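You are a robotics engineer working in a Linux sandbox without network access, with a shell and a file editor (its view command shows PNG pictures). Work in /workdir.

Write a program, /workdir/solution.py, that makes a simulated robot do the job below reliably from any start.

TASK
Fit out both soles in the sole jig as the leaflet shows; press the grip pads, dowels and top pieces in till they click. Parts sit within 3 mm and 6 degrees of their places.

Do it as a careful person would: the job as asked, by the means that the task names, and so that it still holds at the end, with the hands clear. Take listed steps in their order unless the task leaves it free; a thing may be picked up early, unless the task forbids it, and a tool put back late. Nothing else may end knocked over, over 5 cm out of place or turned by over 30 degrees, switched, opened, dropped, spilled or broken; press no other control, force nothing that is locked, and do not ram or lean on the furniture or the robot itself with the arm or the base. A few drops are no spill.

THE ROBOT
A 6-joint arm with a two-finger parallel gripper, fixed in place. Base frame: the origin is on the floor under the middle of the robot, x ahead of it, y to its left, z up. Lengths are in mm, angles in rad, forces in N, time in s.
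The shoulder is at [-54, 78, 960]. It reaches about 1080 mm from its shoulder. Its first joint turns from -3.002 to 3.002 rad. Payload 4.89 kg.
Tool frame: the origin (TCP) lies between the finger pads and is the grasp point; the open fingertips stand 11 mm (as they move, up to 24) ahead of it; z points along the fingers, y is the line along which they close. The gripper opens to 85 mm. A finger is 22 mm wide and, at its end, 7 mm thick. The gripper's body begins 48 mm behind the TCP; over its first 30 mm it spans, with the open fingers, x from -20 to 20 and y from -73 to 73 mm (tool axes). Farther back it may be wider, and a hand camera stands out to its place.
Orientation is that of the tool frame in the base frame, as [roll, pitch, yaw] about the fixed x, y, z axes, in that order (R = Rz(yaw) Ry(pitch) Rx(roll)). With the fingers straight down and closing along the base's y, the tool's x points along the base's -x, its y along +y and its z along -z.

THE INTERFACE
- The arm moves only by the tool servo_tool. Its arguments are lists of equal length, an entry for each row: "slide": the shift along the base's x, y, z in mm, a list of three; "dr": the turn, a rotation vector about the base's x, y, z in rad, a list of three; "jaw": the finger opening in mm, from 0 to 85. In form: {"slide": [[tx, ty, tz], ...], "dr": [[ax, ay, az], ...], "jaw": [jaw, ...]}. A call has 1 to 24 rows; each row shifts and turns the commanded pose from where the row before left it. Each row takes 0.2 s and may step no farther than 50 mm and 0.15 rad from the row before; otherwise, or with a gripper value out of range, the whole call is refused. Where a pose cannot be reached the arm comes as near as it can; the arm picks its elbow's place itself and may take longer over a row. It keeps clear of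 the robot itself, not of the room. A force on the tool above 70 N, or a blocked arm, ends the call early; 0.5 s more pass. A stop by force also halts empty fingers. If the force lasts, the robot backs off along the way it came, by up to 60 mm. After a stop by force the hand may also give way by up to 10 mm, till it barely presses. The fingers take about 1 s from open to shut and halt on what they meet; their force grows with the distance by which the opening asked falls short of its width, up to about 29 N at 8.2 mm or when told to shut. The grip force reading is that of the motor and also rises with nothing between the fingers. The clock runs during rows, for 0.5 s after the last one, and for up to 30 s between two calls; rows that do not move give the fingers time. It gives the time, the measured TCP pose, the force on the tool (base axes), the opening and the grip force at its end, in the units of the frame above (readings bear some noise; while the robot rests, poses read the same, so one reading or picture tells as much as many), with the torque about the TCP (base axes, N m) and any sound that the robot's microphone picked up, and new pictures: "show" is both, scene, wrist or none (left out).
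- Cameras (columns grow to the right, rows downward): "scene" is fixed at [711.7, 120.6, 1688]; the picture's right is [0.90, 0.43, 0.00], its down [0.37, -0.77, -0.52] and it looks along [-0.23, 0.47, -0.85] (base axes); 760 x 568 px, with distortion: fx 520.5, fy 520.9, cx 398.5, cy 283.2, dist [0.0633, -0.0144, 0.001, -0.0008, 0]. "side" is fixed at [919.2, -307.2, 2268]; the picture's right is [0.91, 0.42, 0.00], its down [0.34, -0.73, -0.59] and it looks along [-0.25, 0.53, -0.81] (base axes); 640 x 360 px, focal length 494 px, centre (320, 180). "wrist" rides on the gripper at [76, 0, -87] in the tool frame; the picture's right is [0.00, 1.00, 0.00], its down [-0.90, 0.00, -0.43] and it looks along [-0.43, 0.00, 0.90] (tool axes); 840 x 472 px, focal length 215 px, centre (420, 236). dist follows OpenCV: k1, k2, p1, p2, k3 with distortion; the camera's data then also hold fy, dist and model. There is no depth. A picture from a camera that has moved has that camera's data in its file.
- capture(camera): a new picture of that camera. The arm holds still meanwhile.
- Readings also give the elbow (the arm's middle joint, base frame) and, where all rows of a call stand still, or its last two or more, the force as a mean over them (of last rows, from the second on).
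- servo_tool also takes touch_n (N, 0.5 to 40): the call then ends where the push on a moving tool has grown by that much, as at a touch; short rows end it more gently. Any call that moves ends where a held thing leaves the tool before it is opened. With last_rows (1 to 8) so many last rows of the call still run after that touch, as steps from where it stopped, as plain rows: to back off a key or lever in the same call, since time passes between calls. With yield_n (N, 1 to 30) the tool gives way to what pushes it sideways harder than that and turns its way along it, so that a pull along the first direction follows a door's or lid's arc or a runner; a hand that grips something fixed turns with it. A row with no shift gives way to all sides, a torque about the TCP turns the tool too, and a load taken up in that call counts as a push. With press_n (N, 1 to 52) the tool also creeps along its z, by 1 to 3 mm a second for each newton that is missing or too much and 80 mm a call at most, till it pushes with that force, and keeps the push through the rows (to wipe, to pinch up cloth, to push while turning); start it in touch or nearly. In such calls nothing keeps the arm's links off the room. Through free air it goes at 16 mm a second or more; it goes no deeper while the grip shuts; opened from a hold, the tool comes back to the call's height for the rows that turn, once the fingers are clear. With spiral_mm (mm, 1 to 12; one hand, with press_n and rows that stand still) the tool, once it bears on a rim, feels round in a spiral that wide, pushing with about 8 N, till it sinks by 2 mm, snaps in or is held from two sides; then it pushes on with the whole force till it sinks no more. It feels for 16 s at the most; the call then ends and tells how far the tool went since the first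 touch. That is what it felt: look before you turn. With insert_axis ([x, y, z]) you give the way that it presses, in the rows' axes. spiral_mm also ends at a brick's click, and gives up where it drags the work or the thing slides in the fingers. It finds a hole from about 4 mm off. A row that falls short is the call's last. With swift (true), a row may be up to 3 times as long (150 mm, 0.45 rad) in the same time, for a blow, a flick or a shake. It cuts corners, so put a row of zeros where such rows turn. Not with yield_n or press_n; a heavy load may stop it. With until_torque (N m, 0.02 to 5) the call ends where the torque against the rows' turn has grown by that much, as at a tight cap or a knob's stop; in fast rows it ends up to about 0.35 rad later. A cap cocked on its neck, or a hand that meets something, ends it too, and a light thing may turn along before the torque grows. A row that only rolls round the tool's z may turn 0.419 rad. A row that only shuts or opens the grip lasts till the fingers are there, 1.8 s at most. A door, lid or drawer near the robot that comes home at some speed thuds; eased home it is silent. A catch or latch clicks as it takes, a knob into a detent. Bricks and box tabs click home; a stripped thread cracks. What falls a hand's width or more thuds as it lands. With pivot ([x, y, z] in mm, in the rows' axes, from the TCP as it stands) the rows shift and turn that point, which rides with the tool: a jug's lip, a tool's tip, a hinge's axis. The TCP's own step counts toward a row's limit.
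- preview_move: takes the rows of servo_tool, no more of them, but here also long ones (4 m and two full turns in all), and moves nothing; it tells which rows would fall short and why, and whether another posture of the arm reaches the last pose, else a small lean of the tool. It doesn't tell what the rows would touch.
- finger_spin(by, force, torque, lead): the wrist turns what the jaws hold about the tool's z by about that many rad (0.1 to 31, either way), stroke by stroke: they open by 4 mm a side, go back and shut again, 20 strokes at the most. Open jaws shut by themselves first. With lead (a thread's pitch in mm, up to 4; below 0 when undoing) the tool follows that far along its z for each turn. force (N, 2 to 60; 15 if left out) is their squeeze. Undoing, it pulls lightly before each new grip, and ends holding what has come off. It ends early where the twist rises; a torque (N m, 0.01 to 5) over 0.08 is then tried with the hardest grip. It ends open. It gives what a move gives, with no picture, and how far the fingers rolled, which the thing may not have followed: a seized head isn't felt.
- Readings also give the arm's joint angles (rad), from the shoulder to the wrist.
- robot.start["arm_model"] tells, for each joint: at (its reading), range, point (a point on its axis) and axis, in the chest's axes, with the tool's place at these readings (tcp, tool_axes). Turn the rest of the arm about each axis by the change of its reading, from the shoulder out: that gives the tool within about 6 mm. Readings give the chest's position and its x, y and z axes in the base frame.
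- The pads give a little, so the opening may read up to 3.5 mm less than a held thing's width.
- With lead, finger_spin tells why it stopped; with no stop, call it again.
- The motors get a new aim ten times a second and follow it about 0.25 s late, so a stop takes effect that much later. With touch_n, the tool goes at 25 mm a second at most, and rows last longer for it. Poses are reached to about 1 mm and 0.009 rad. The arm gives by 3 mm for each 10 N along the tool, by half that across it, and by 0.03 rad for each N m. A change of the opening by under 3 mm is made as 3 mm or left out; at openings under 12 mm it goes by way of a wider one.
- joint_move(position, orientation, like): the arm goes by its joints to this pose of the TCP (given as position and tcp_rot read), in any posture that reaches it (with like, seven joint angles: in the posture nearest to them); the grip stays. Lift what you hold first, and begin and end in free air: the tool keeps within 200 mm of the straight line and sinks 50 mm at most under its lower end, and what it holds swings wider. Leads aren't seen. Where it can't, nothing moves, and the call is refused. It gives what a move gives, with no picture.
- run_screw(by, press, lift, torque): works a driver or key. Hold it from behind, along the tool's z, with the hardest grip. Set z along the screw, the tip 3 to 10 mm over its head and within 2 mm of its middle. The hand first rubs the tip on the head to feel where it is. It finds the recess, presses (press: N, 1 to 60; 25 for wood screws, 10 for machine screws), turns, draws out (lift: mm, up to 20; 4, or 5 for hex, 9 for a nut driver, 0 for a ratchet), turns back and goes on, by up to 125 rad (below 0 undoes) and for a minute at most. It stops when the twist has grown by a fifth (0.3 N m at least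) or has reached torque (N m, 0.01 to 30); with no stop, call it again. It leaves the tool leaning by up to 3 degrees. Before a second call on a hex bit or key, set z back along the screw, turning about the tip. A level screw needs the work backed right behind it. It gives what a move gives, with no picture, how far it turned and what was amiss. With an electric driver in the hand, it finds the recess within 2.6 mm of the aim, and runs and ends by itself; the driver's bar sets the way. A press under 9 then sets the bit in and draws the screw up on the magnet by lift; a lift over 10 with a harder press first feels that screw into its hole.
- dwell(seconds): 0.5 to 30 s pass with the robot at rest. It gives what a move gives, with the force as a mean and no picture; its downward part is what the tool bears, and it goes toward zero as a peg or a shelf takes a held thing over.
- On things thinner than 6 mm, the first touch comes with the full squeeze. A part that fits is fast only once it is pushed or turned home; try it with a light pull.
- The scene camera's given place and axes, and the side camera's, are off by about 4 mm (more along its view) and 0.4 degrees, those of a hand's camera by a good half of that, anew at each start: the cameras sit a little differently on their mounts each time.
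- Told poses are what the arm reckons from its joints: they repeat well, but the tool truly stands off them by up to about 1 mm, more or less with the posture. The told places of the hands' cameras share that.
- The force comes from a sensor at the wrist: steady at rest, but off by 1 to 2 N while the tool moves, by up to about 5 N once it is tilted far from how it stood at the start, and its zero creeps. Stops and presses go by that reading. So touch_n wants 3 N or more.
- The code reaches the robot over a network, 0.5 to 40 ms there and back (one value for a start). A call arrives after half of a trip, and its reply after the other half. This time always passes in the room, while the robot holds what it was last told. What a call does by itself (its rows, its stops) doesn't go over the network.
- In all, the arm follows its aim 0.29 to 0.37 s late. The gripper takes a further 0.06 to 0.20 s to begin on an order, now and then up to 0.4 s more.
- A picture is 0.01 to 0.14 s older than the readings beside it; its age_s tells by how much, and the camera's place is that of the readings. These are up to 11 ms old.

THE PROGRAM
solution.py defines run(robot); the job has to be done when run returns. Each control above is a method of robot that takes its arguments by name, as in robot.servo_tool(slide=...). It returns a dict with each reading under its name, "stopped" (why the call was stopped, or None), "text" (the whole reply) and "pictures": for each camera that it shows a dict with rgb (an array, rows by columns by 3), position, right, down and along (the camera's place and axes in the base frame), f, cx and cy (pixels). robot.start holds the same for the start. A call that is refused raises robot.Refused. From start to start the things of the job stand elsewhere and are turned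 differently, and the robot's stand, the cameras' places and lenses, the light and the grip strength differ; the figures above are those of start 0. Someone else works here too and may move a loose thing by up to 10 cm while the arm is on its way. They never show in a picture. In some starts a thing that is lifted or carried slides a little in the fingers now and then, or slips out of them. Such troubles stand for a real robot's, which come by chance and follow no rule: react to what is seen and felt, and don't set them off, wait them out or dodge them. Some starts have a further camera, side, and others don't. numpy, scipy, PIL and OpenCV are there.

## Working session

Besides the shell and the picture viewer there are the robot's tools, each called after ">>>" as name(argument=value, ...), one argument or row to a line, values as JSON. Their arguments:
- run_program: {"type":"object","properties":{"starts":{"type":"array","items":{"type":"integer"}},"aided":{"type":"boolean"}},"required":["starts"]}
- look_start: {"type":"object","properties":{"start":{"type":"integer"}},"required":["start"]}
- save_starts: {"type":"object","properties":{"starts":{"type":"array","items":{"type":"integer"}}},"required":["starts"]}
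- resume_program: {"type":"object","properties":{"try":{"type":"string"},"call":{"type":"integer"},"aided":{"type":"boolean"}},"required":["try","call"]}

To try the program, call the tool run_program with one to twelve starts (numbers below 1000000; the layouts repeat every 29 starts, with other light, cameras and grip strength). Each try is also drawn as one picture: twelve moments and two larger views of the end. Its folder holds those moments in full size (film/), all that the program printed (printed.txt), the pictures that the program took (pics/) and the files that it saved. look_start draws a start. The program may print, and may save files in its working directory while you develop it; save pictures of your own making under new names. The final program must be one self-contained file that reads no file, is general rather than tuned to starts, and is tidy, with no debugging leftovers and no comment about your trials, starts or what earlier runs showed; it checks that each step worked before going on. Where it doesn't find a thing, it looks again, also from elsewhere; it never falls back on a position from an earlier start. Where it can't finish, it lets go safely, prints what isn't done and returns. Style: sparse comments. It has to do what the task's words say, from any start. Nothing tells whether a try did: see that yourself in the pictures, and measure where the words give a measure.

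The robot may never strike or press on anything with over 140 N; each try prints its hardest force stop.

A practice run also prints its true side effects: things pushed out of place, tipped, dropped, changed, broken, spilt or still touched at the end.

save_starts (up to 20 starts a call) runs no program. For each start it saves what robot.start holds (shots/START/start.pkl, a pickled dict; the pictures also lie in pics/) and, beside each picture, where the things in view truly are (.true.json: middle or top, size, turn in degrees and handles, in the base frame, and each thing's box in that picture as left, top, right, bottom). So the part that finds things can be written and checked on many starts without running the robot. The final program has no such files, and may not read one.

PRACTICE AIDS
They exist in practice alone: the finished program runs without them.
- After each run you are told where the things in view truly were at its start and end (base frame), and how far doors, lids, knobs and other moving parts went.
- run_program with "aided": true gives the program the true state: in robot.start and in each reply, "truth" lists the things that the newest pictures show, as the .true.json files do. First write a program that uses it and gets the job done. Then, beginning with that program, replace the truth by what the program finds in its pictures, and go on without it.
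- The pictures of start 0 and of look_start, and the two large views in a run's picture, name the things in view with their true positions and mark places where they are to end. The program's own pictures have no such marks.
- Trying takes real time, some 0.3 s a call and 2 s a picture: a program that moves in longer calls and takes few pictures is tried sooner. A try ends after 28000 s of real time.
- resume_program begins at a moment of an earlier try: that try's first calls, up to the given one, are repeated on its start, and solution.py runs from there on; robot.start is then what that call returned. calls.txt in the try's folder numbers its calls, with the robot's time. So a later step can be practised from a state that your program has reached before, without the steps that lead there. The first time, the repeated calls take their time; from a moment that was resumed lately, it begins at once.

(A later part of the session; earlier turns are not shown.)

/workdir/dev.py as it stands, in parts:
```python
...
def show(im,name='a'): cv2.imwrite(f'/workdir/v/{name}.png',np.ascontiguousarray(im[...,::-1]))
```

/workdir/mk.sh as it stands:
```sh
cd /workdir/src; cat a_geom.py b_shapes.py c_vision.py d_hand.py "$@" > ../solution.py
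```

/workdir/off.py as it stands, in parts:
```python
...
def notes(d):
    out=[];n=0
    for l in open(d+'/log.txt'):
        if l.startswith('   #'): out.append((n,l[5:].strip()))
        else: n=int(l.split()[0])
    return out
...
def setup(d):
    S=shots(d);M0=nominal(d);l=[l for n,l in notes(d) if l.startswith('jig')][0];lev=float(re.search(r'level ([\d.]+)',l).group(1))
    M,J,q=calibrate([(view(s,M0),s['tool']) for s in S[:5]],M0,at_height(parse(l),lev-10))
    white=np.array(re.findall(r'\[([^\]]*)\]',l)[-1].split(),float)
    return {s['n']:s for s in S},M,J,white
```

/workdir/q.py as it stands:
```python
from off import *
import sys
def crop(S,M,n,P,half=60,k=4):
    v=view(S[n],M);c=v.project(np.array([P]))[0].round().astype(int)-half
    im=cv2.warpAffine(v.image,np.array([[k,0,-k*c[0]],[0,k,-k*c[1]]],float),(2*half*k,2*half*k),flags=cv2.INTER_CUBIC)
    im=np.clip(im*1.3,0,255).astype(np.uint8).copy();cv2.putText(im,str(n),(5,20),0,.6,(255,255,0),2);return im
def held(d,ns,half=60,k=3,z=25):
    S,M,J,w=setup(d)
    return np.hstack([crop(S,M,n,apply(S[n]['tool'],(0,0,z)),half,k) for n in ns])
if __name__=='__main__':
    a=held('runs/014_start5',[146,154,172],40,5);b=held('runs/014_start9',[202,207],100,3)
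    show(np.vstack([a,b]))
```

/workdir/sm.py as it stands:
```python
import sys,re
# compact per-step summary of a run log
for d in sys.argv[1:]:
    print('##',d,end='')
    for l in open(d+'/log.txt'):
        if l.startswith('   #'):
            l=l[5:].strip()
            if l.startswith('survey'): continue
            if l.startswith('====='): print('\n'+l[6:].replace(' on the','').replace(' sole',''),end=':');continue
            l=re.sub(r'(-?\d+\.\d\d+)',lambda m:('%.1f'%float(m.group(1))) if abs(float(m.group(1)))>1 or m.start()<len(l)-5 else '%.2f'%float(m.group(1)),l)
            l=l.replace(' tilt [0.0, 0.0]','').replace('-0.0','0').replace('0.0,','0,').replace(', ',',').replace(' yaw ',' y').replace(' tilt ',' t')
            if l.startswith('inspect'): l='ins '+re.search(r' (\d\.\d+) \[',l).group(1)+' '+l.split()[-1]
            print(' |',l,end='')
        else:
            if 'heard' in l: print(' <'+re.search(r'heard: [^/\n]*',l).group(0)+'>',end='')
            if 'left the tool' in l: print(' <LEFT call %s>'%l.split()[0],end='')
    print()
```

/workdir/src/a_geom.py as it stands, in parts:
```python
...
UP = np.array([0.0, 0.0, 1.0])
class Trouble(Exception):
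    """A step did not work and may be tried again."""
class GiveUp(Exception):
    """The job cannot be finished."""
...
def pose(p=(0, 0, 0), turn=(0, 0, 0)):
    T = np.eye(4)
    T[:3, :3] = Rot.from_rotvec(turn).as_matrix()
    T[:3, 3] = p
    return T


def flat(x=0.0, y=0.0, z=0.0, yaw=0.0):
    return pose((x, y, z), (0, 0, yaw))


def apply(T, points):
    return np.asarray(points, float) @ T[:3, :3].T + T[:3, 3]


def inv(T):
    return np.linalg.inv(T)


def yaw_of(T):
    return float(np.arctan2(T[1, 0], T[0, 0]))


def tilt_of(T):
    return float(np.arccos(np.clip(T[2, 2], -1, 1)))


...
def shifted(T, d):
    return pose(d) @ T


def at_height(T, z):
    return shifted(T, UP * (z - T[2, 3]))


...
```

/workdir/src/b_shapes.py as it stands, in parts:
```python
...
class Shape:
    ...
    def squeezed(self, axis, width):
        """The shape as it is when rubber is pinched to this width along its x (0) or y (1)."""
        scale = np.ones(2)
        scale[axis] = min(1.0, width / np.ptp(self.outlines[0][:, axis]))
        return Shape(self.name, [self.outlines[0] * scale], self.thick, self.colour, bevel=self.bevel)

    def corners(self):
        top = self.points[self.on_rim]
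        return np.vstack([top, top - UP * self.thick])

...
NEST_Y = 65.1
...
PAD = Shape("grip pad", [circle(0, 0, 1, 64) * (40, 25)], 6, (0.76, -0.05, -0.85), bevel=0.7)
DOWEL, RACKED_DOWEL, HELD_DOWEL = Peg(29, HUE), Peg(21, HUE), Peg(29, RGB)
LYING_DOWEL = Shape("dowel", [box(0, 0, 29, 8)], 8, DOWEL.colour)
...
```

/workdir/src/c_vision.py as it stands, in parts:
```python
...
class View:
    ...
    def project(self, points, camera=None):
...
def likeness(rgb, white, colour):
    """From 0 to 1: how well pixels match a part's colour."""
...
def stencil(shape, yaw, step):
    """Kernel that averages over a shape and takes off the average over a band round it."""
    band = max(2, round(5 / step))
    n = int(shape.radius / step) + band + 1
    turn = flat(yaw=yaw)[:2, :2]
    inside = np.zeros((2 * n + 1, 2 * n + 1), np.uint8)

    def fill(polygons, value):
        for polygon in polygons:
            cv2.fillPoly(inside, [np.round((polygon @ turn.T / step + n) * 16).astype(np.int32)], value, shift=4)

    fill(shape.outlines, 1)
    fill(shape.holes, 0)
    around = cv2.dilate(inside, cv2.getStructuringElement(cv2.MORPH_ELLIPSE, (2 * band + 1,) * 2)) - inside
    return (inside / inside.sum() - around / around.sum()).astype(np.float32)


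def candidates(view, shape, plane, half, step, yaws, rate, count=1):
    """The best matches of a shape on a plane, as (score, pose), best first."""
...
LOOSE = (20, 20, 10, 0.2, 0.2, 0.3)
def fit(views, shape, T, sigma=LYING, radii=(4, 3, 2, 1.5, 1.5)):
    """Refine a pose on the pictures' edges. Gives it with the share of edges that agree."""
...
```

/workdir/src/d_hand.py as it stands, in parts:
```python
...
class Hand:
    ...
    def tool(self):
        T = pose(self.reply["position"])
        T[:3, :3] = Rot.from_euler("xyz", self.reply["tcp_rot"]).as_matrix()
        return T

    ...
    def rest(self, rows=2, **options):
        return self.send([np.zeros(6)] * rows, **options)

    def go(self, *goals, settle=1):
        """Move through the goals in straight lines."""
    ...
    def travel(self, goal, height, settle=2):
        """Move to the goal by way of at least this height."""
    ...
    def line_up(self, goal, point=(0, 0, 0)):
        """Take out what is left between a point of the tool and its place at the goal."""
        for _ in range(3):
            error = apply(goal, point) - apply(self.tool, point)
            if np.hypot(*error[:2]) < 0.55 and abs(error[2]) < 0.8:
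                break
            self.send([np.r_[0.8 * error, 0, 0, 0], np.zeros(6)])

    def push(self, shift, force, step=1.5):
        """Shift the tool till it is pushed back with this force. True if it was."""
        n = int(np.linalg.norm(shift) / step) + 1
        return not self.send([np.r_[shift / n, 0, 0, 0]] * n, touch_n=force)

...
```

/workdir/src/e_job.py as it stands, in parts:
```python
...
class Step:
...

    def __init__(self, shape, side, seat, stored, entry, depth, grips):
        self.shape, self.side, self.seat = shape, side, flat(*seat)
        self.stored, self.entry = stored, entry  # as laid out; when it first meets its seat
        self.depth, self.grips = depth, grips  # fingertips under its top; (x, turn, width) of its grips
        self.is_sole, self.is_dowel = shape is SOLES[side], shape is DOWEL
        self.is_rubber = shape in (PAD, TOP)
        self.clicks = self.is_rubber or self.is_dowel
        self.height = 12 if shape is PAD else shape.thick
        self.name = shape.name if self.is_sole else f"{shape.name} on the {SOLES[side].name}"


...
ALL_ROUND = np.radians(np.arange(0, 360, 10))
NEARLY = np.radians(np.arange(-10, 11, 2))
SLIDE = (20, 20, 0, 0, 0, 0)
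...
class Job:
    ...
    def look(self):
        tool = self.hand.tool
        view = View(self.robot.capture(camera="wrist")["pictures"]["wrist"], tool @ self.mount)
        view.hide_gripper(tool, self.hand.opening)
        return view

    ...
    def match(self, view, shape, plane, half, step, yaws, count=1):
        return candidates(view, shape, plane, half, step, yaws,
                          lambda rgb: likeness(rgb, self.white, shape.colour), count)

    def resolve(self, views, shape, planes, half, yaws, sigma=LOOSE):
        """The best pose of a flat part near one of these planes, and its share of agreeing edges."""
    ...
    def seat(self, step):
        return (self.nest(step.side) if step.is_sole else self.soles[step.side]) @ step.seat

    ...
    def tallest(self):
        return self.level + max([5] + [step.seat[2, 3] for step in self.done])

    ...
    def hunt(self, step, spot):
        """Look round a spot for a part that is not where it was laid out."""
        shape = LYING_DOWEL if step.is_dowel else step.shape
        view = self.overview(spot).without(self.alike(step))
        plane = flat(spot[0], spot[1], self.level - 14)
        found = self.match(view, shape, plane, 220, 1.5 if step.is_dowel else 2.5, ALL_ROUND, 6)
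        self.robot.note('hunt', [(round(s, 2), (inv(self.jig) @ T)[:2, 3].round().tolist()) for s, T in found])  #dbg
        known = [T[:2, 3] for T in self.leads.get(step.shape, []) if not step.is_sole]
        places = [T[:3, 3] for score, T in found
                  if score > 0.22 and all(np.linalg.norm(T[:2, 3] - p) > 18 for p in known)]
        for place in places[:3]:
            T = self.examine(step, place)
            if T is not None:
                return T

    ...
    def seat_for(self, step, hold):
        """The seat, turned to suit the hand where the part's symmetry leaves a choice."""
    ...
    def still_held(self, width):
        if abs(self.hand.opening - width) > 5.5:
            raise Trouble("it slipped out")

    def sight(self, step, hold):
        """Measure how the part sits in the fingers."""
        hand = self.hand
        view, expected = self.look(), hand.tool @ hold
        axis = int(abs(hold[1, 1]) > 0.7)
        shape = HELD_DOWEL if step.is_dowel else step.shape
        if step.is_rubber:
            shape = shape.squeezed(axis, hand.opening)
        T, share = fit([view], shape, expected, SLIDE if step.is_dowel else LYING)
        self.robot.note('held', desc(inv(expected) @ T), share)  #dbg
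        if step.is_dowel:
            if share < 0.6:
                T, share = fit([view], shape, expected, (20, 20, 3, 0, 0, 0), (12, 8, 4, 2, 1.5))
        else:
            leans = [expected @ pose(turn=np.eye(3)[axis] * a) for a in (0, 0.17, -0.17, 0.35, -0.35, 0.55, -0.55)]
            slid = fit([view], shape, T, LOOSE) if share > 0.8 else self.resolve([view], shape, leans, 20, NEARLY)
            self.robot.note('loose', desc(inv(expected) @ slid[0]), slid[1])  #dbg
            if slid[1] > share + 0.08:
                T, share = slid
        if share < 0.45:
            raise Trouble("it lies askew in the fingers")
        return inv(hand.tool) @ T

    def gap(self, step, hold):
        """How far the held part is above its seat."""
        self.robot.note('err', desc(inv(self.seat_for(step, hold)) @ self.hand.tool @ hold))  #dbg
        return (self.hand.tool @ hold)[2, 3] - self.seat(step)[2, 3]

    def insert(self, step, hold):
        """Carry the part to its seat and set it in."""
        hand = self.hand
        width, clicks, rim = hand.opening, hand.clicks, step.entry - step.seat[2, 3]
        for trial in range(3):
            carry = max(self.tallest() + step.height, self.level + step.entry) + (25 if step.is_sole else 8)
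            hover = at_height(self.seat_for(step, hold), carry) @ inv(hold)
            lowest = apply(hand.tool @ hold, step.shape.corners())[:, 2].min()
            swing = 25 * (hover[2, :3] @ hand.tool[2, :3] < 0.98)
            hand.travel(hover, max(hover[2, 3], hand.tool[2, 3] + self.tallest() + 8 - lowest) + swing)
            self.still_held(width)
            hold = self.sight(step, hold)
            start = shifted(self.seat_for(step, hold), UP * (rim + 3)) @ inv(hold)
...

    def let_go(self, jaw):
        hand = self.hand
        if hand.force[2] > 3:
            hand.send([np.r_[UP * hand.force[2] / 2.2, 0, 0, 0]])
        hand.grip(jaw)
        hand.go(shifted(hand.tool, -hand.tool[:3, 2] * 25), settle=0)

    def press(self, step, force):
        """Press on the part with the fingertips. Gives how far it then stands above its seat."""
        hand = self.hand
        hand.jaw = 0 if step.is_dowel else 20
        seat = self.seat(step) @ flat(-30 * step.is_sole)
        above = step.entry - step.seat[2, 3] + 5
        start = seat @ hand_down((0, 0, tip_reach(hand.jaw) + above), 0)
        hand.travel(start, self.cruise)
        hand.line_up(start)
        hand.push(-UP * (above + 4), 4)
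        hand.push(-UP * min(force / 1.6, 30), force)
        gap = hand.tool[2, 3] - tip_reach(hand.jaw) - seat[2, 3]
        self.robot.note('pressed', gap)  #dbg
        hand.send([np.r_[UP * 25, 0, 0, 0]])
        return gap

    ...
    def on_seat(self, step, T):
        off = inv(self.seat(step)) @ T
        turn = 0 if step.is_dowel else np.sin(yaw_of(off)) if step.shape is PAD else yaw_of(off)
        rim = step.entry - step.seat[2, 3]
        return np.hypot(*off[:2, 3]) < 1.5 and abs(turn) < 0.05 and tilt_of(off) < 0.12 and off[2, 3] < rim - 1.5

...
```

View /workdir/v/a.png

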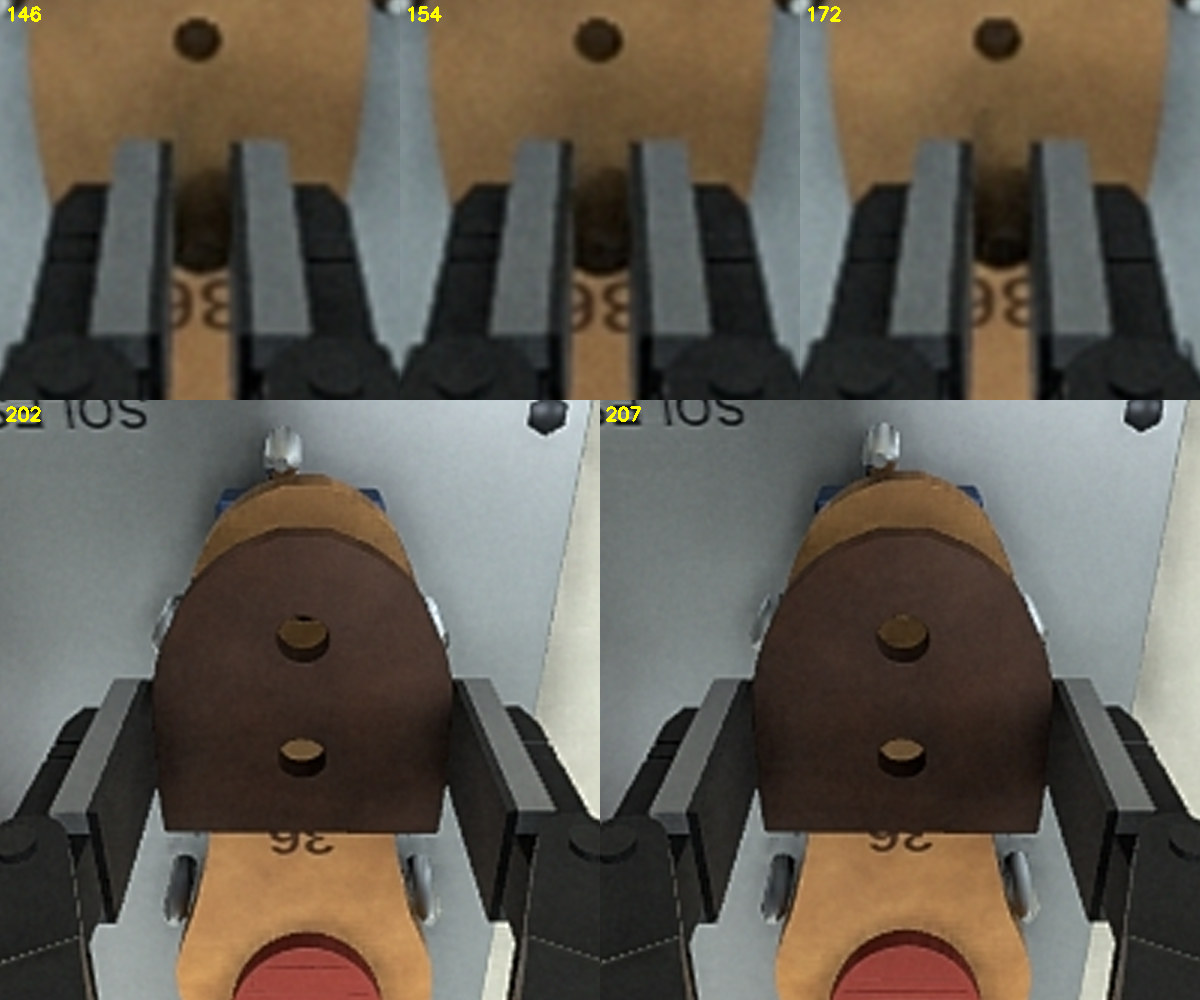

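```bash
cd /workdir; python3 sm.py runs/014_start9 | grep -E "left" | sed -e 's/| ins[^|]*| pregrasp[^|]*//' | cut -c1-520 | head -4; python3 sm.py runs/014_start*  | grep -E "^dowel" | grep -o "held [^|]*" | awk '{print $2,$NF}' | tr '\n' ' '
```

```text
left: | ins 0.6 0.5 | hold [-0.1  0.   -0.5] | held [0.3,0.1,0.0] y-0.1 t[0,0] 0.93 | loose [0.3,0,0.1] y-0.1 t[0.1,-0.7] 0.94 | err [-0.2,0,11.0] y-0.3 t[0.1,-0.1] | err [-0.4,-0.1,0.0] y-0.3 t[0,0.0] | check 0.7 [-0.5,-0.2,0.1] y-0.3 0.99
grip pad left: | hold [-0.1 -0.4 -1.0] | held [-0.8,0,0] y0.0 t[0,0] 0.96 | loose [-0.5,0,0.3] y0.3 t[0.1,-0.7] 0.98 | err [-0.1,0.4,9.1] y0.0 t[0.5,0.0] | err [-0.2,0.1,0.8] y0.0 t[0.3,0.0] <heard: snap > | err [-0.8,-0.3,-0.7] y0.0 t[0.5,-0.1] | sole [-0.3,-0.1,0.0] y-0.1 1.0 | check 0.8 [-0.4,-0.1,0.9] y0 0.99
dowel left: | hold [-0.2  0.3 -0.2] | held [-0.6,0.6,0] y0.0 t[0,0] 0.93 | err [0.1,-0.3,10.2] y0.1 t[0,-0.1] | err [0.2,-0.1,6.7] y0.1 t[0,-0.1] | held [-0.1,0,0.0] y0.0 t[0,0] 0.97 | err [-0.1,-0.5,10.2] y0.1 t[-0.3,0.29] | err [-0.1,-0.2,7.1] y0.1 t[-0.3,0.29] <heard: snap > | err [-3.6,2.2,0.7] y0.1 t[-0.1,1.1] | sole [0.7,0.5,0.0] y0.1 0.99
dowel left: | hold [-0.5 0 -0.7] | held [0.5,0.1,0.0] y0.0 0.97 | err [0.4,-0.2,9.9] y-0.3 t[0,0.07] | err [-0.2,0.3,5.4] y-0.3 t[0,0.07] <heard: snap> | err [0,0.2,-1.0] y-0.3 t[0,0.07] | sole [-0.5,0.1,0.0] y0.0 0.98
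[0.3,-0.3,0.0] 0.85 [0.1,0,0.0] 0.96 [0.1,-0.2,0.0] 0.93 [0.2,-0.3,0.0] 1.0 [-0.5,0.9,0] 0.93 [-0.1,0.2,0.0] 0.63 [-0.4,0,0] 0.34 [0.8,-0.9,0.0] 0.39 [1.2,-0.3,0] 0.73 [0.4,-0.3,0] 0.85 [0.1,-0.1,0.0] 0.96 [0.3,-0.2,0.0] 0.88 [0.3,0,0.0] 0.88 [0.2,0.2,0.0] 0.78 [0.4,0.1,0] 0.96 [0.1,0,0] 0.96 [0.3,-0.5,0.0] 0.79 [0.1,-0.1,0.0] 0.73 [-0.1,0.5,0.0] 0.96 [0.5,-0.2,0.0] 0.93 [-0.4,0.5,0.0] 0.96 [-0.6,0.6,0] 0.93 [-0.1,0,0.0] 0.97 [0.5,0.1,0.0] 0.97 [0.3,0.7,0.0] 1.0 [-0.2,0.1,0.0] 0.9 [-0.1,0.1,0.0] 0.94 
```

```bash
cd /workdir; cat > q2.py <<'E'
from q import *
d='runs/014_start9';S,M,J,w=setup(d)
N=notes(d);ns=[n for n,l in N if l.startswith(('sole','check'))];print(sorted(set(ns)))
P=apply(J,(-95,NEST_Y,10))
ks=[k for k in S if 120<k<232 and abs(apply(inv(J),S[k]['tool'][:3,3])[1]-NEST_Y)<30 and apply(inv(J),S[k]['tool'][:3,3])[0]<20];print(ks)
ks=[k for k in ks if S[k]['w']>10]
show(np.hstack([crop(S,M,n,P,50,4) for n in ks[:3]]))
E
python3 q2.py
```

```text
[36, 54, 76, 98, 127, 147, 165, 192, 215, 239, 256, 279, 296, 312, 328, 349, 367]
[127, 136, 147, 202, 207, 215, 219, 221]
```

View /workdir/v/a.png

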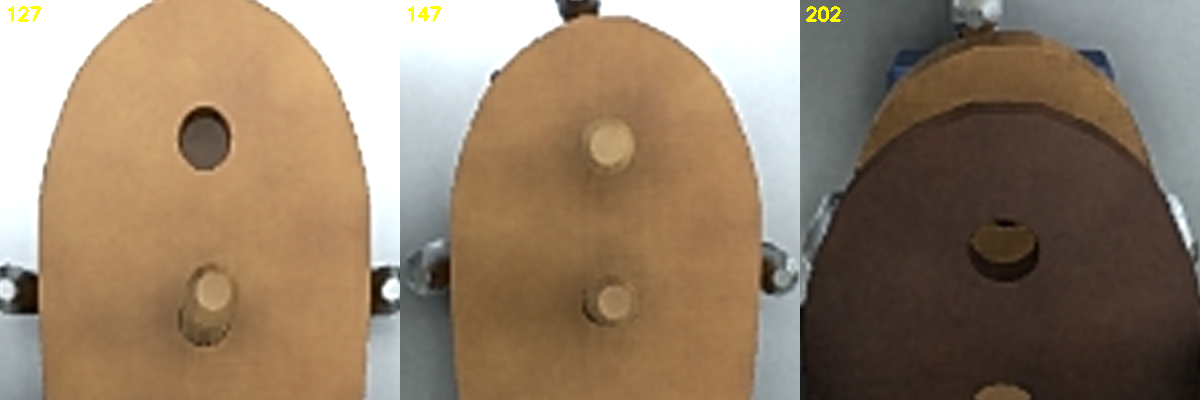

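```bash
cd /workdir; cat > st.py <<'E'
import sys,re,numpy as np,collections
D=collections.defaultdict(list)
for d in sys.argv[1:]:
    cur=None;k=0
    for l in open(d+'/log.txt'):
        if not l.startswith('   #'): continue
        l=l[5:].strip()
        if l.startswith('====='): cur=l[6:].split(' on ')[0].replace('left ','').replace('right ','').replace('dark ','').replace('pale ','').replace('tan ','');continue
        key=l.split()[0]
        if key in('held','loose','err','check','sole','pregrasp'):
            m=re.search(r'\[([-\d.]+), ([-\d.]+), ([-\d.]+)\] yaw ([-\d.]+) tilt \[([-\d.]+), ([-\d.]+)\] ?([\d.]*)',l)
            v=[float(x or 1) for x in m.groups()]
            if key=='held': k=0
            if key=='err': key+=str(k);k+=1
            D[cur,key].append(v)
np.set_printoptions(precision=1,suppress=True,linewidth=200)
for k in sorted(D):
    a=np.array(D[k]);a[:,-1]*=10;print(*k,len(a),'min',a.min(0),'med',np.median(a,0),'max',a.max(0))
E
python3 st.py runs/014* runs/012* | sed -e 's/  */ /g' -e 's/\[ /[/g' -e 's/-0\. /0 /g' -e 's/ 0\. / 0 /g'| grep -v -E "pregrasp|err[34]"
```

```text
dowel err0 30 min [-0.5 -1.1 9.3 -0.4 -0.5 -0.4 10. ] med [0. -0.1 9.9 0 0 0. 10. ] max [0.5 0.4 12.1 0.4 0.2 0.3 10. ]
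dowel err1 30 min [-1.4 -0.6 5. -0.4 -0.6 -0.4 10. ] med [0. -0.1 5.5 0 0 0. 10. ] max [0.6 0.4 12.3 0.4 0.2 0.3 10. ]
dowel err2 27 min [-3.6 -0.5 -1.3 -0.4 -0.3 -0.7 10. ] med [0.8 -0.1 -0.9 -0.1 -0.1 0 10. ] max [1.6 2.2 2.1 0.4 0.7 1.1 10. ]
dowel held 31 min [-0.6 -0.9 0 0 0 0 3.4] med [0.2 0 0. 0 0. 0 9.3] max [1.2 0.9 0 0 0 0 10. ]
dowel sole 27 min [-1.2 -0.4 0 -0.3 0 0. 9.4] med [0 0 0 0 0 0. 9.9] max [1.3 0.5 0 0.3 0 0. 10. ]
grip pad check 14 min [-0.7 -0.4 0 -0.6 0 0. 9.6] med [0.2 0.1 0.5 0.7 0 0. 9.9] max [0.7 0.7 1.7 2. 0 0. 10. ]
grip pad err0 14 min [-0.3 -0.2 8.5 -0.3 -0.2 -0.3 10. ] med [0. 0 9.1 0.1 -0.1 -0.1 10. ] max [0.6 0.5 9.5 0.4 0.5 0.3 10. ]
grip pad err1 14 min [-0.7 -0.3 0.7 -0.3 -0.3 -0.3 10. ] med [-0.2 0 1.7 0.1 0 -0.1 10. ] max [0.4 0.4 3.1 0.4 0.3 0.1 10. ]
grip pad err2 14 min [-1. -0.5 -0.8 -0.3 -0.2 -0.5 10. ] med [-0.6 -0.2 -0.1 0.1 0.2 -0.1 10. ] max [0.6 0.1 1.9 0.4 0.5 0.7 10. ]
grip pad held 14 min [-1.4 -0.8 0 -0.9 0 0 7.2] med [-0.7 -0.1 0 0. 0 0. 8.5] max [0.5 0.4 0 0.4 0 0 9.6]
grip pad loose 14 min [-0.5 -0.9 -0.1 -1.3 -0.2 -1.7 9.3] med [0 -0.1 0.6 -0.5 0.1 0.2 9.8] max [0.9 0.4 1.3 1. 0.5 4.5 10. ]
grip pad sole 14 min [-0.5 -0.8 0 -0.4 0 0. 8.9] med [0.3 0.1 0 0. 0 0. 9.9] max [0.8 0.6 0 0.5 0 0. 10. ]
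lift check 37 min [-0.8 -0.9 -0.9 -0.5 0 0. 5.3] med [0.1 -0.1 0 0.1 0 0. 9.3] max [1. 1.1 13.7 0.5 0 0. 9.8]
lift err0 39 min [-0.5 -0.5 12.3 -0.5 -0.5 -0.3 10. ] med [0.2 0 19.2 -0.1 0 0. 10. ] max [0.8 0.8 25.6 0.5 0.2 0.3 10. ]
lift err1 39 min [-0.6 -0.7 -0.2 -0.5 -0.5 -0.3 10. ] med [0.2 -0.1 0.2 -0.1 0 0. 10. ] max [0.8 0.7 23. 0.2 0.2 0.5 10. ]
lift err2 1 min [1.1 1.6 12.6 0 -0.1 0.4 10. ] med [1.1 1.6 12.6 0 -0.1 0.4 10. ] max [1.1 1.6 12.6 0 -0.1 0.4 10. ]
lift held 39 min [-0.3 -0.6 0 -0.6 0 0 7.3] med [0 0.2 0 0. 0 0. 9.4] max [3.7 0.7 0 1.1 0 0 9.9]
lift loose 39 min [-0.6 -0.6 -0.8 -0.4 -2.3 -1.1 8.7] med [0 0.2 0.1 0 -0.2 0.1 9.6] max [3.6 0.7 0.7 1.2 0.5 1.2 10. ]
sole check 14 min [-0.6 -0.4 -0.4 -0.3 0 0. 9.8] med [0.1 -0.1 -0.2 0.1 0 0. 9.9] max [0.6 0.3 0.1 0.4 0 0. 10. ]
sole err0 14 min [-0.5 -0.7 10.2 -0.3 -0.3 -0.3 10. ] med [-0.2 -0.1 10.8 0 -0.1 0 10. ] max [0.5 1. 11.8 0.3 0.3 0.3 10. ]
sole err1 14 min [-0.6 -0.4 -0.2 -0.3 -0.4 -0.4 10. ] med [-0.2 -0.1 0.1 0 -0.2 0 10. ] max [0.5 0.3 0.6 0.3 0 0.3 10. ]
sole held 14 min [-0.6 -0.5 0 -0.3 0 0. 3.8] med [0. 0.1 0 -0.1 0 0. 9.7] max [0.8 0.8 0 0.1 0 0. 10. ]
sole loose 14 min [-0.6 -0.3 -2.5 -0.2 -0.3 -0.7 9. ] med [0. 0.1 0.1 0 0.1 0 9.9] max [1.2 0.8 0.4 0.1 3.3 0.5 10. ]
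top piece check 12 min [-0.5 -0.4 -0.8 -0.3 0 0. 9.5] med [0.1 -0.1 -0.3 0 0. 0 9.9] max [0.5 0.4 0.1 0.2 0 0. 10. ]
top piece err0 12 min [-0.3 -0.5 6.4 -0.3 -0.2 -0.2 10. ] med [0.2 0 6.8 0 0. 0 10. ] max [0.6 0.6 7.5 0.2 0.3 0.4 10. ]
top piece err1 12 min [-0.1 -0.5 -0.3 -0.3 -0.3 -0.2 10. ] med [0.3 0.1 0.9 0 0. 0.1 10. ] max [0.8 0.4 1.2 0.2 0.3 0.3 10. ]
top piece err2 12 min [0.4 -0.2 -1.9 -0.3 -1.1 -0.1 10. ] med [0.6 0.1 -0.6 0 -0.5 0 10. ] max [1. 0.3 -0.2 0.3 -0.2 0.4 10. ]
top piece held 12 min [-0.3 -0.2 0 -0.3 0 0. 8.2] med [0.2 0.1 0 0 0 0. 9.1] max [0.6 0.7 0 0.5 0 0. 9.8]
top piece loose 12 min [-0.3 -0.2 -1.5 -0.6 -1.4 -0.4 8.9] med [0.2 0 0.2 -0.1 -0.1 0.3 9.3] max [0.5 0.7 1.3 0.2 1.2 0.6 10. ]
top piece sole 12 min [-0.5 -0.5 0 -0.3 0 0. 9.6] med [0 -0.1 0 0 0 0. 9.9] max [0.5 0.4 0 0.2 0 0. 10. ]
```

```bash
cd /workdir; python3 sm.py runs/014* runs/012* | grep -E "held \[3\.|held [^|]*0\.[3-5][0-9]* \| loose|##" | sed -e 's/| ins[^|]*| pregrasp[^|]*//' -e 's/| jig.*//' | cut -c1-420
```

```text
## runs/014_start10 
left: | hold [-0.2  0.0 -0.4] | held [0.8,-0.1,0.0] y-0.1 t[0,0] 0.38 | loose [1.2,-0.1,-2.5] y0 t[3.3,0.2] 0.9 | err [-0.2,0.2,11.4] y0 t[-0.2,0.15] | err [-0.4,0,0.6] y0 t[-0.4,0.28] | check 0.8 [-0.2,0,-0.2] y0.1 1.0
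## runs/014_start5 
## runs/014_start6 
left: | hold [ 0.5  0.0 -1.0] | held [0.3,-0.5,0.0] y-0.3 t[0,0.0] 0.43 | loose [0.7,-0.3,-1.8] y-0.2 t[2.4,-0.3] 1.0 | err [-0.1,-0.4,11.8] y0 t[-0.3,-0.1] | err [-0.3,-0.2,0.3] y0 t[-0.2,-0.1] | check 0.8 [0.1,0.2,-0.3] y0.1 1.0
## runs/014_start7 
## runs/014_start8 
tan lift right: | hold [ 0.2  0.2 0] | held [3.7,0.3,0.0] y-0.1 t[0,0.0] 0.87 | loose [3.6,0.3,-0.1] y-0.2 t[-1.2,-0.1] 0.9 | err [-0.5,-0.1,12.3] y-0.5 t[-0.3,0.24] | err [0.1,0.4,0.3] y-0.5 t[-0.3,0.24] | check 0.8 [0.2,0.4,-0.4] y-0.5 0.97
## runs/014_start9 
pale lift left: | hold [-0.7 -0.4 -0.1] | held [0.3,-0.2,0.0] y0.3 t[0,0.0] 0.89 | loose [0.1,-0.1,0.4] y0.1 t[-0.1,1.1] 0.93 | err [0.4,0.1,19.0] y0.1 t[0.1,-0.3] | err [0.6,0.1,16.3] y0.1 t[0.1,-0.3] | held [3.2,0.1,0] y-0.3 t[0,0] 0.96 | loose [3.1,0.1,0.3] y-0.4 t[0.5,0.4] 0.96 | err [0.3,-0.3,19.5] y0.2 t[-0.2,0.07] | err [0.8,-0.2,0.2] y0.2 t[-0.2,0.07] | check 0.9 [1.0,-0.5,0.1] y0.3 0.92
## runs/012_start2 
```

```bash
cd /workdir; cp src/e_job.py src/e_job_v1.bak; python3 - <<'E'
import re
p='src/e_job.py';s=open(p).read()
a=s.index('    def sight(self, step, hold):');b=s.index('    def let_go(self, jaw):')
s=s[:a]+'''    def sight(self, step, hold):
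        """Measure how the part sits in the fingers."""
        hand = self.hand
        view, expected = self.look(), hand.tool @ hold
        axis = int(abs(hold[1, 1]) > 0.7)
        if step.is_dowel:
            T, share = max((fit([view], HELD_DOWEL, shifted(expected, hand.tool[:3, 0] * d), SLIDE)
                            for d in (0, 3, -3, 6, -6)), key=lambda found: found[1])
            slid = fit([view], HELD_DOWEL, T, (20, 20, 0, 0.2, 0.2, 0))
        else:
            shape = step.shape.squeezed(axis, hand.opening) if step.is_rubber else step.shape
            T, share = fit([view], shape, expected)
            leans = [expected @ pose(turn=np.eye(3)[axis] * a) for a in (0, 0.17, -0.17, 0.35, -0.35, 0.55, -0.55)]
            slid = fit([view], shape, T, LOOSE) if share > 0.8 else self.resolve([view], shape, leans, 20, NEARLY)
        self.robot.note('held', desc(inv(expected) @ T), share)  #dbg
        self.robot.note('loose', desc(inv(expected) @ slid[0]), slid[1])  #dbg
        if slid[1] > share + 0.08:
            T, share = slid
        if share > 0.45:
            return inv(hand.tool) @ T
        if step.is_dowel:
            return hold
        raise Trouble("it lies askew in the fingers")

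    def gap(self, step, hold):
        """How far the held part is above its seat."""
        self.robot.note('err', desc(inv(self.seat_for(step, hold)) @ self.hand.tool @ hold))  #dbg
        return (self.hand.tool @ hold)[2, 3] - self.seat(step)[2, 3]

    def bring(self, step, hold, width):
        """Carry the part to just over its seat. Gives its pose in the tool frame."""
        hand = self.hand
        carry = max(self.tallest() + step.height, self.level + step.entry) + (25 if step.is_sole else 8)
        hover = at_height(self.seat_for(step, hold), carry) @ inv(hold)
        lowest = apply(hand.tool @ hold, step.shape.corners())[:, 2].min()
        swing = 25 * (hover[2, :3] @ hand.tool[2, :3] < 0.98)
        aside = -self.jig[:3, 1] * step.side * NEST_Y * step.is_dowel  # a dowel doesn't show against its sole
        hand.travel(shifted(hover, aside), max(hover[2, 3], hand.tool[2, 3] + self.tallest() + 8 - lowest) + swing)
        self.still_held(width)
        hold = self.sight(step, hold)
        start = shifted(self.seat_for(step, hold), UP * (step.rim + 3)) @ inv(hold)
        hand.go(*[shifted(start, UP * (carry - self.level - step.entry - 3))] * step.is_dowel, start)
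        hand.line_up(start, apply(hold, (0, 0, -step.height)))
        self.still_held(width)
        self.gap(step, hold)  #dbg
        return hold

    def insert(self, step, hold):
        """Set the held part on its seat, press it in if it clicks, and let go."""
        hand = self.hand
        width, clicks = hand.opening, hand.clicks

        def settled():
            hand.rest(1)
            self.still_held(width)
            return self.gap(step, hold)

        for trial in range(4):
            hold = self.bring(step, hold, width)
            hand.push(-UP * (step.rim + 8), 5)
            gap = touched = settled()
            if trial > 1 and gap > step.rim - 1.5:
                hand.rest(24, press_n=12, spiral_mm=5, insert_axis=[0, 0, -1])
                gap = settled()
            if step.clicks and hand.clicks == clicks and (step.is_dowel or gap < step.entered):
                hand.push(-UP * 18, 26)
                gap = settled()
            elif trial and gap > step.entered:
                hand.push(-UP * (gap + 4), 10)
                gap = settled()
            if hand.clicks > clicks or gap < step.entered:
                break
            if step.is_dowel:
                ray = (hand.tool @ hold)[:3, 3] - (hand.tool @ self.mount)[:3, 3]
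                hold = inv(hand.tool) @ shifted(hand.tool @ hold, ray * (step.rim - touched) / ray[2])
        self.let_go(width + 14)

'''+s[b:]
s=s.replace('''    def __init__(self, shape, side, seat, stored, entry, depth, grips):
        self.shape, self.side, self.seat = shape, side, flat(*seat)
        self.stored, self.entry = stored, entry  # as laid out; when it first meets its seat
''','''    def __init__(self, shape, side, seat, stored, entry, depth, grips):
        self.shape, self.side, self.seat = shape, side, flat(*seat)
        self.stored, self.entry = stored, entry  # as laid out; when it first meets its seat
        self.rim = entry - seat[2]
        self.entered = 4.2 if shape in (PAD, DOWEL) else 2.4  # nearer to its seat than this, it has gone in
''')
s=s.replace("above = step.entry - step.seat[2, 3] + 5","above = step.rim + 5")
s=s.replace('''        rim = step.entry - step.seat[2, 3]
        return np.hypot(*off[:2, 3]) < 1.5 and abs(turn) < 0.05 and tilt_of(off) < 0.12 and off[2, 3] < rim - 1.5''','''        return np.hypot(*off[:2, 3]) < 1.5 and abs(turn) < 0.05 and tilt_of(off) < 0.12 and off[2, 3] < step.rim - 1.5''')
s=s.replace('''        found = self.match(view, shape, plane, 220, 1.5 if step.is_dowel else 2.5, ALL_ROUND, 6)
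''','''        found = self.match(view, shape, plane, 220, 1.5 if step.is_dowel else 2.5, ALL_ROUND, 6)
        if step.is_dowel:
            found = sorted(found + self.match(view, DOWEL, plane, 220, 1.0, [0], 6), key=lambda f: -f[0])
''')
open(p,'w').write(s)
p='src/c_vision.py';s=open(p).read()
s=s.replace("return (inside / inside.sum() - around / around.sum()).astype(np.float32)","weight = 1.8 if shape.radius < 16 else 1.0\n    return (inside / inside.sum() - weight * around / around.sum()).astype(np.float32)")
open(p,'w').write(s)
E
cat > src/log.py <<'E'
import pickle,time as _t
DROP={}
class Logged:
    def __init__(s,robot):
        s._r=robot;s.start=robot.start;s.Refused=robot.Refused;s.rec=[];s.f=open('log.txt','w');s.n=0;s.armed=False;s.want=False;s.lost=False
        s.rng=np.random.default_rng(int(abs(robot.start['pictures']['wrist']['rgb'].astype(int).sum()))+DROP.get('seed',0))
    def __getattr__(s,name):
        def call(**k):
            if name=='servo_tool' and s.armed:
                s.armed=False;n=len(k['slide']);lo,hi=DROP.get('span',(0,1.15));i=min(int(2+s.rng.uniform(lo,hi)*(n-2)),n,21);w=s.job.hand.opening
                z=[[0,0,0]]*3;k=dict(k,slide=(k['slide']+z)[:i+3],dr=(k['dr']+z)[:i+3],jaw=[0.]*i+[min(85,w+12)]*3)
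                s.note('INJECT',i,n);call(**k);o=dict(call(slide=z,dr=z,jaw=[0.]*3,show='none'));o['stopped']='injected';s.lost=True;return o
            o=getattr(s._r,name)(**k);s.n+=1
            r={a:b for a,b in o.items() if a!='pictures'}
            r['pictures']={c:{a:b for a,b in p.items() if a!='rgb'} for c,p in o.get('pictures',{}).items()}
            s.rec.append((name,k,r))
            if name=='capture':
                s.f.write(f"{s.n} capture {k}\n")
            else:
                std=('time_s','position','tcp_rot','ft_force','ft_torque','gripper_width','grasp_force','joint','elbow','chest')
                extra=[l for l in o['text'].split('\n') if not l.startswith(std)]
                d=np.sum(k['slide'],0).round(1).tolist() if 'slide' in k else ''
                opt={a:b for a,b in k.items() if a not in('slide','dr','jaw','show')}
                s.f.write(f"{s.n} t{o.get('time_s')} {len(k.get('slide',[]))}r {d} j{k.get('jaw',[''])[-1]} {opt or ''} -> {o.get('position')} F{o.get('ft_force')} w{o.get('gripper_width')} g{o.get('grasp_force')} {' / '.join(extra)}\n")
            s.f.flush();return o
        return call
    def step(s,job):
        s.job=job;nm=job.todo[0].shape.name;s.lost=False
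        s.want=s.rng.random()<max([0]+[p for k,p in DROP.items() if k in nm])
        if DROP.get('stop','?') in nm: raise GiveUp('practice ends here')
    def note(s,*a):
        if a[0]=='hold' and s.want: s.armed=True;s.want=False
        s.f.write('   # '+' '.join(str(np.round(x,2)) if isinstance(x,(float,np.ndarray)) else str(x) for x in a)+'\n');s.f.flush()
    def save(s): pickle.dump((s.rec,{a:b for a,b in s.start.items() if a!='pictures'}),open('rec.pkl','wb'))
def desc(T): return f'{T[:3,3].round(2).tolist()} yaw {np.degrees(yaw_of(T)):.2f} tilt {np.degrees(T[:3,2][:2]).round(2).tolist()}'
np.set_printoptions(precision=2,suppress=True,linewidth=200)
E
cat > q2.py <<'E'
from q import *
for d in ['runs/014_start5','runs/014_start7','runs/012_start2']:
    S,M,J,w=setup(d);N=notes(d);lev=J[2,3]+10
    n=[n for n,l in N if l.startswith('survey dowel')][0];v=view(S[n],M);pl=flat(*apply(J,(-20,-310,0))[:2],lev+5)
    r=lambda rgb:likeness(rgb,w,DOWEL.colour)
    print([(round(s,2),(inv(J)@T)[:2,3].round().tolist()) for s,T in candidates(v,DOWEL,pl,220,1.,[0],r,6)])
    if 'start5' in d:
        v=view(S[160],M);pl=flat(*apply(J,(-185,0,0))[:2],lev-14)
        for sh,st,y in((DOWEL,1.,[0]),(LYING_DOWEL,1.5,np.radians(np.arange(0,180,10)))):
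            print([(round(s,2),(inv(J)@T)[:2,3].round().tolist()) for s,T in candidates(v,sh,pl,220,st,y,r,4)])
        P=np.array([348,567,755.]);c=v.project(P[None])[0].round().astype(int);print(np.round(r(v.image[c[1]-5:c[1]+6,c[0]-5:c[0]+6]),1));show(crop(S,M,160,P,40,6))
E
python3 q2.py
```

```text
[(0.52, [-12.0, -373.0]), (0.47, [-16.0, -410.0]), (0.46, [21.0, -415.0]), (0.4, [26.0, -379.0]), (0.04, [-140.0, -308.0]), (0.04, [-168.0, -278.0])]
[(0.43, [-185.0, 0.0]), (0.04, [-140.0, -198.0]), (0.03, [-81.0, -127.0]), (0.03, [-81.0, 122.0])]
[(0.13, [-190.0, -1.0]), (0.12, [-174.0, 0.0]), (0.1, [90.0, 35.0]), (0.09, [89.0, -36.0])]
[[0.  0.  0.  0.  0.  0.  0.  0.  0.  0.  0. ]
 [0.  0.  0.  0.  0.  0.2 0.3 0.1 0.  0.  0. ]
 [0.  0.  0.  0.  0.  0.5 0.7 0.5 0.  0.  0. ]
 [0.  0.  0.  0.  0.2 0.6 0.8 0.6 0.  0.  0. ]
 [0.  0.  0.  0.  0.4 0.7 0.5 0.6 0.  0.  0. ]
 [0.  0.  0.  0.  0.6 0.9 0.8 0.6 0.  0.  0. ]
 [0.  0.  0.  0.  0.7 0.8 0.9 0.7 0.1 0.  0. ]
 [0.  0.  0.  0.  0.5 0.6 0.5 0.5 0.  0.  0. ]
 [0.  0.  0.  0.  0.3 0.6 0.5 0.3 0.  0.  0. ]
 [0.  0.  0.  0.  0.  0.2 0.1 0.  0.  0.  0. ]
 [0.  0.  0.  0.  0.  0.  0.  0.  0.  0.  0. ]]
[(0.52, [5.0, -403.0]), (0.51, [-31.0, -440.0]), (0.5, [-31.0, -402.0]), (0.49, [5.0, -439.0]), (0.07, [16.0, -329.0]), (0.06, [-196.0, -320.0])]
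[(0.45, [27.0, -450.0]), (0.42, [25.0, -411.0]), (0.4, [63.0, -449.0]), (0.4, [64.0, -412.0]), (0.08, [-141.0, -333.0]), (0.04, [70.0, -354.0])]
```

View /workdir/v/a.png

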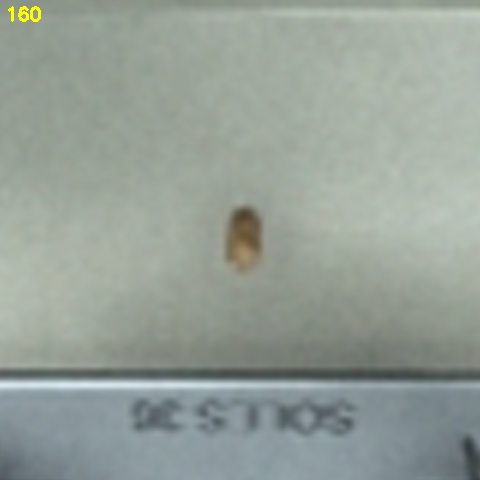

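```bash
cd /workdir; cat > inj.sh <<'E'
cd /workdir; sh mk.sh log.py e_job.py; sed -i "s/^DROP={}/DROP=$1/" solution.py
E
sh inj.sh "{'dowel':1.0,'stop':'dark'}"; grep -n "^DROP" solution.py; python3 -c "import solution"
```

```text
584:DROP={'dowel':1.0,'stop':'dark'}
```

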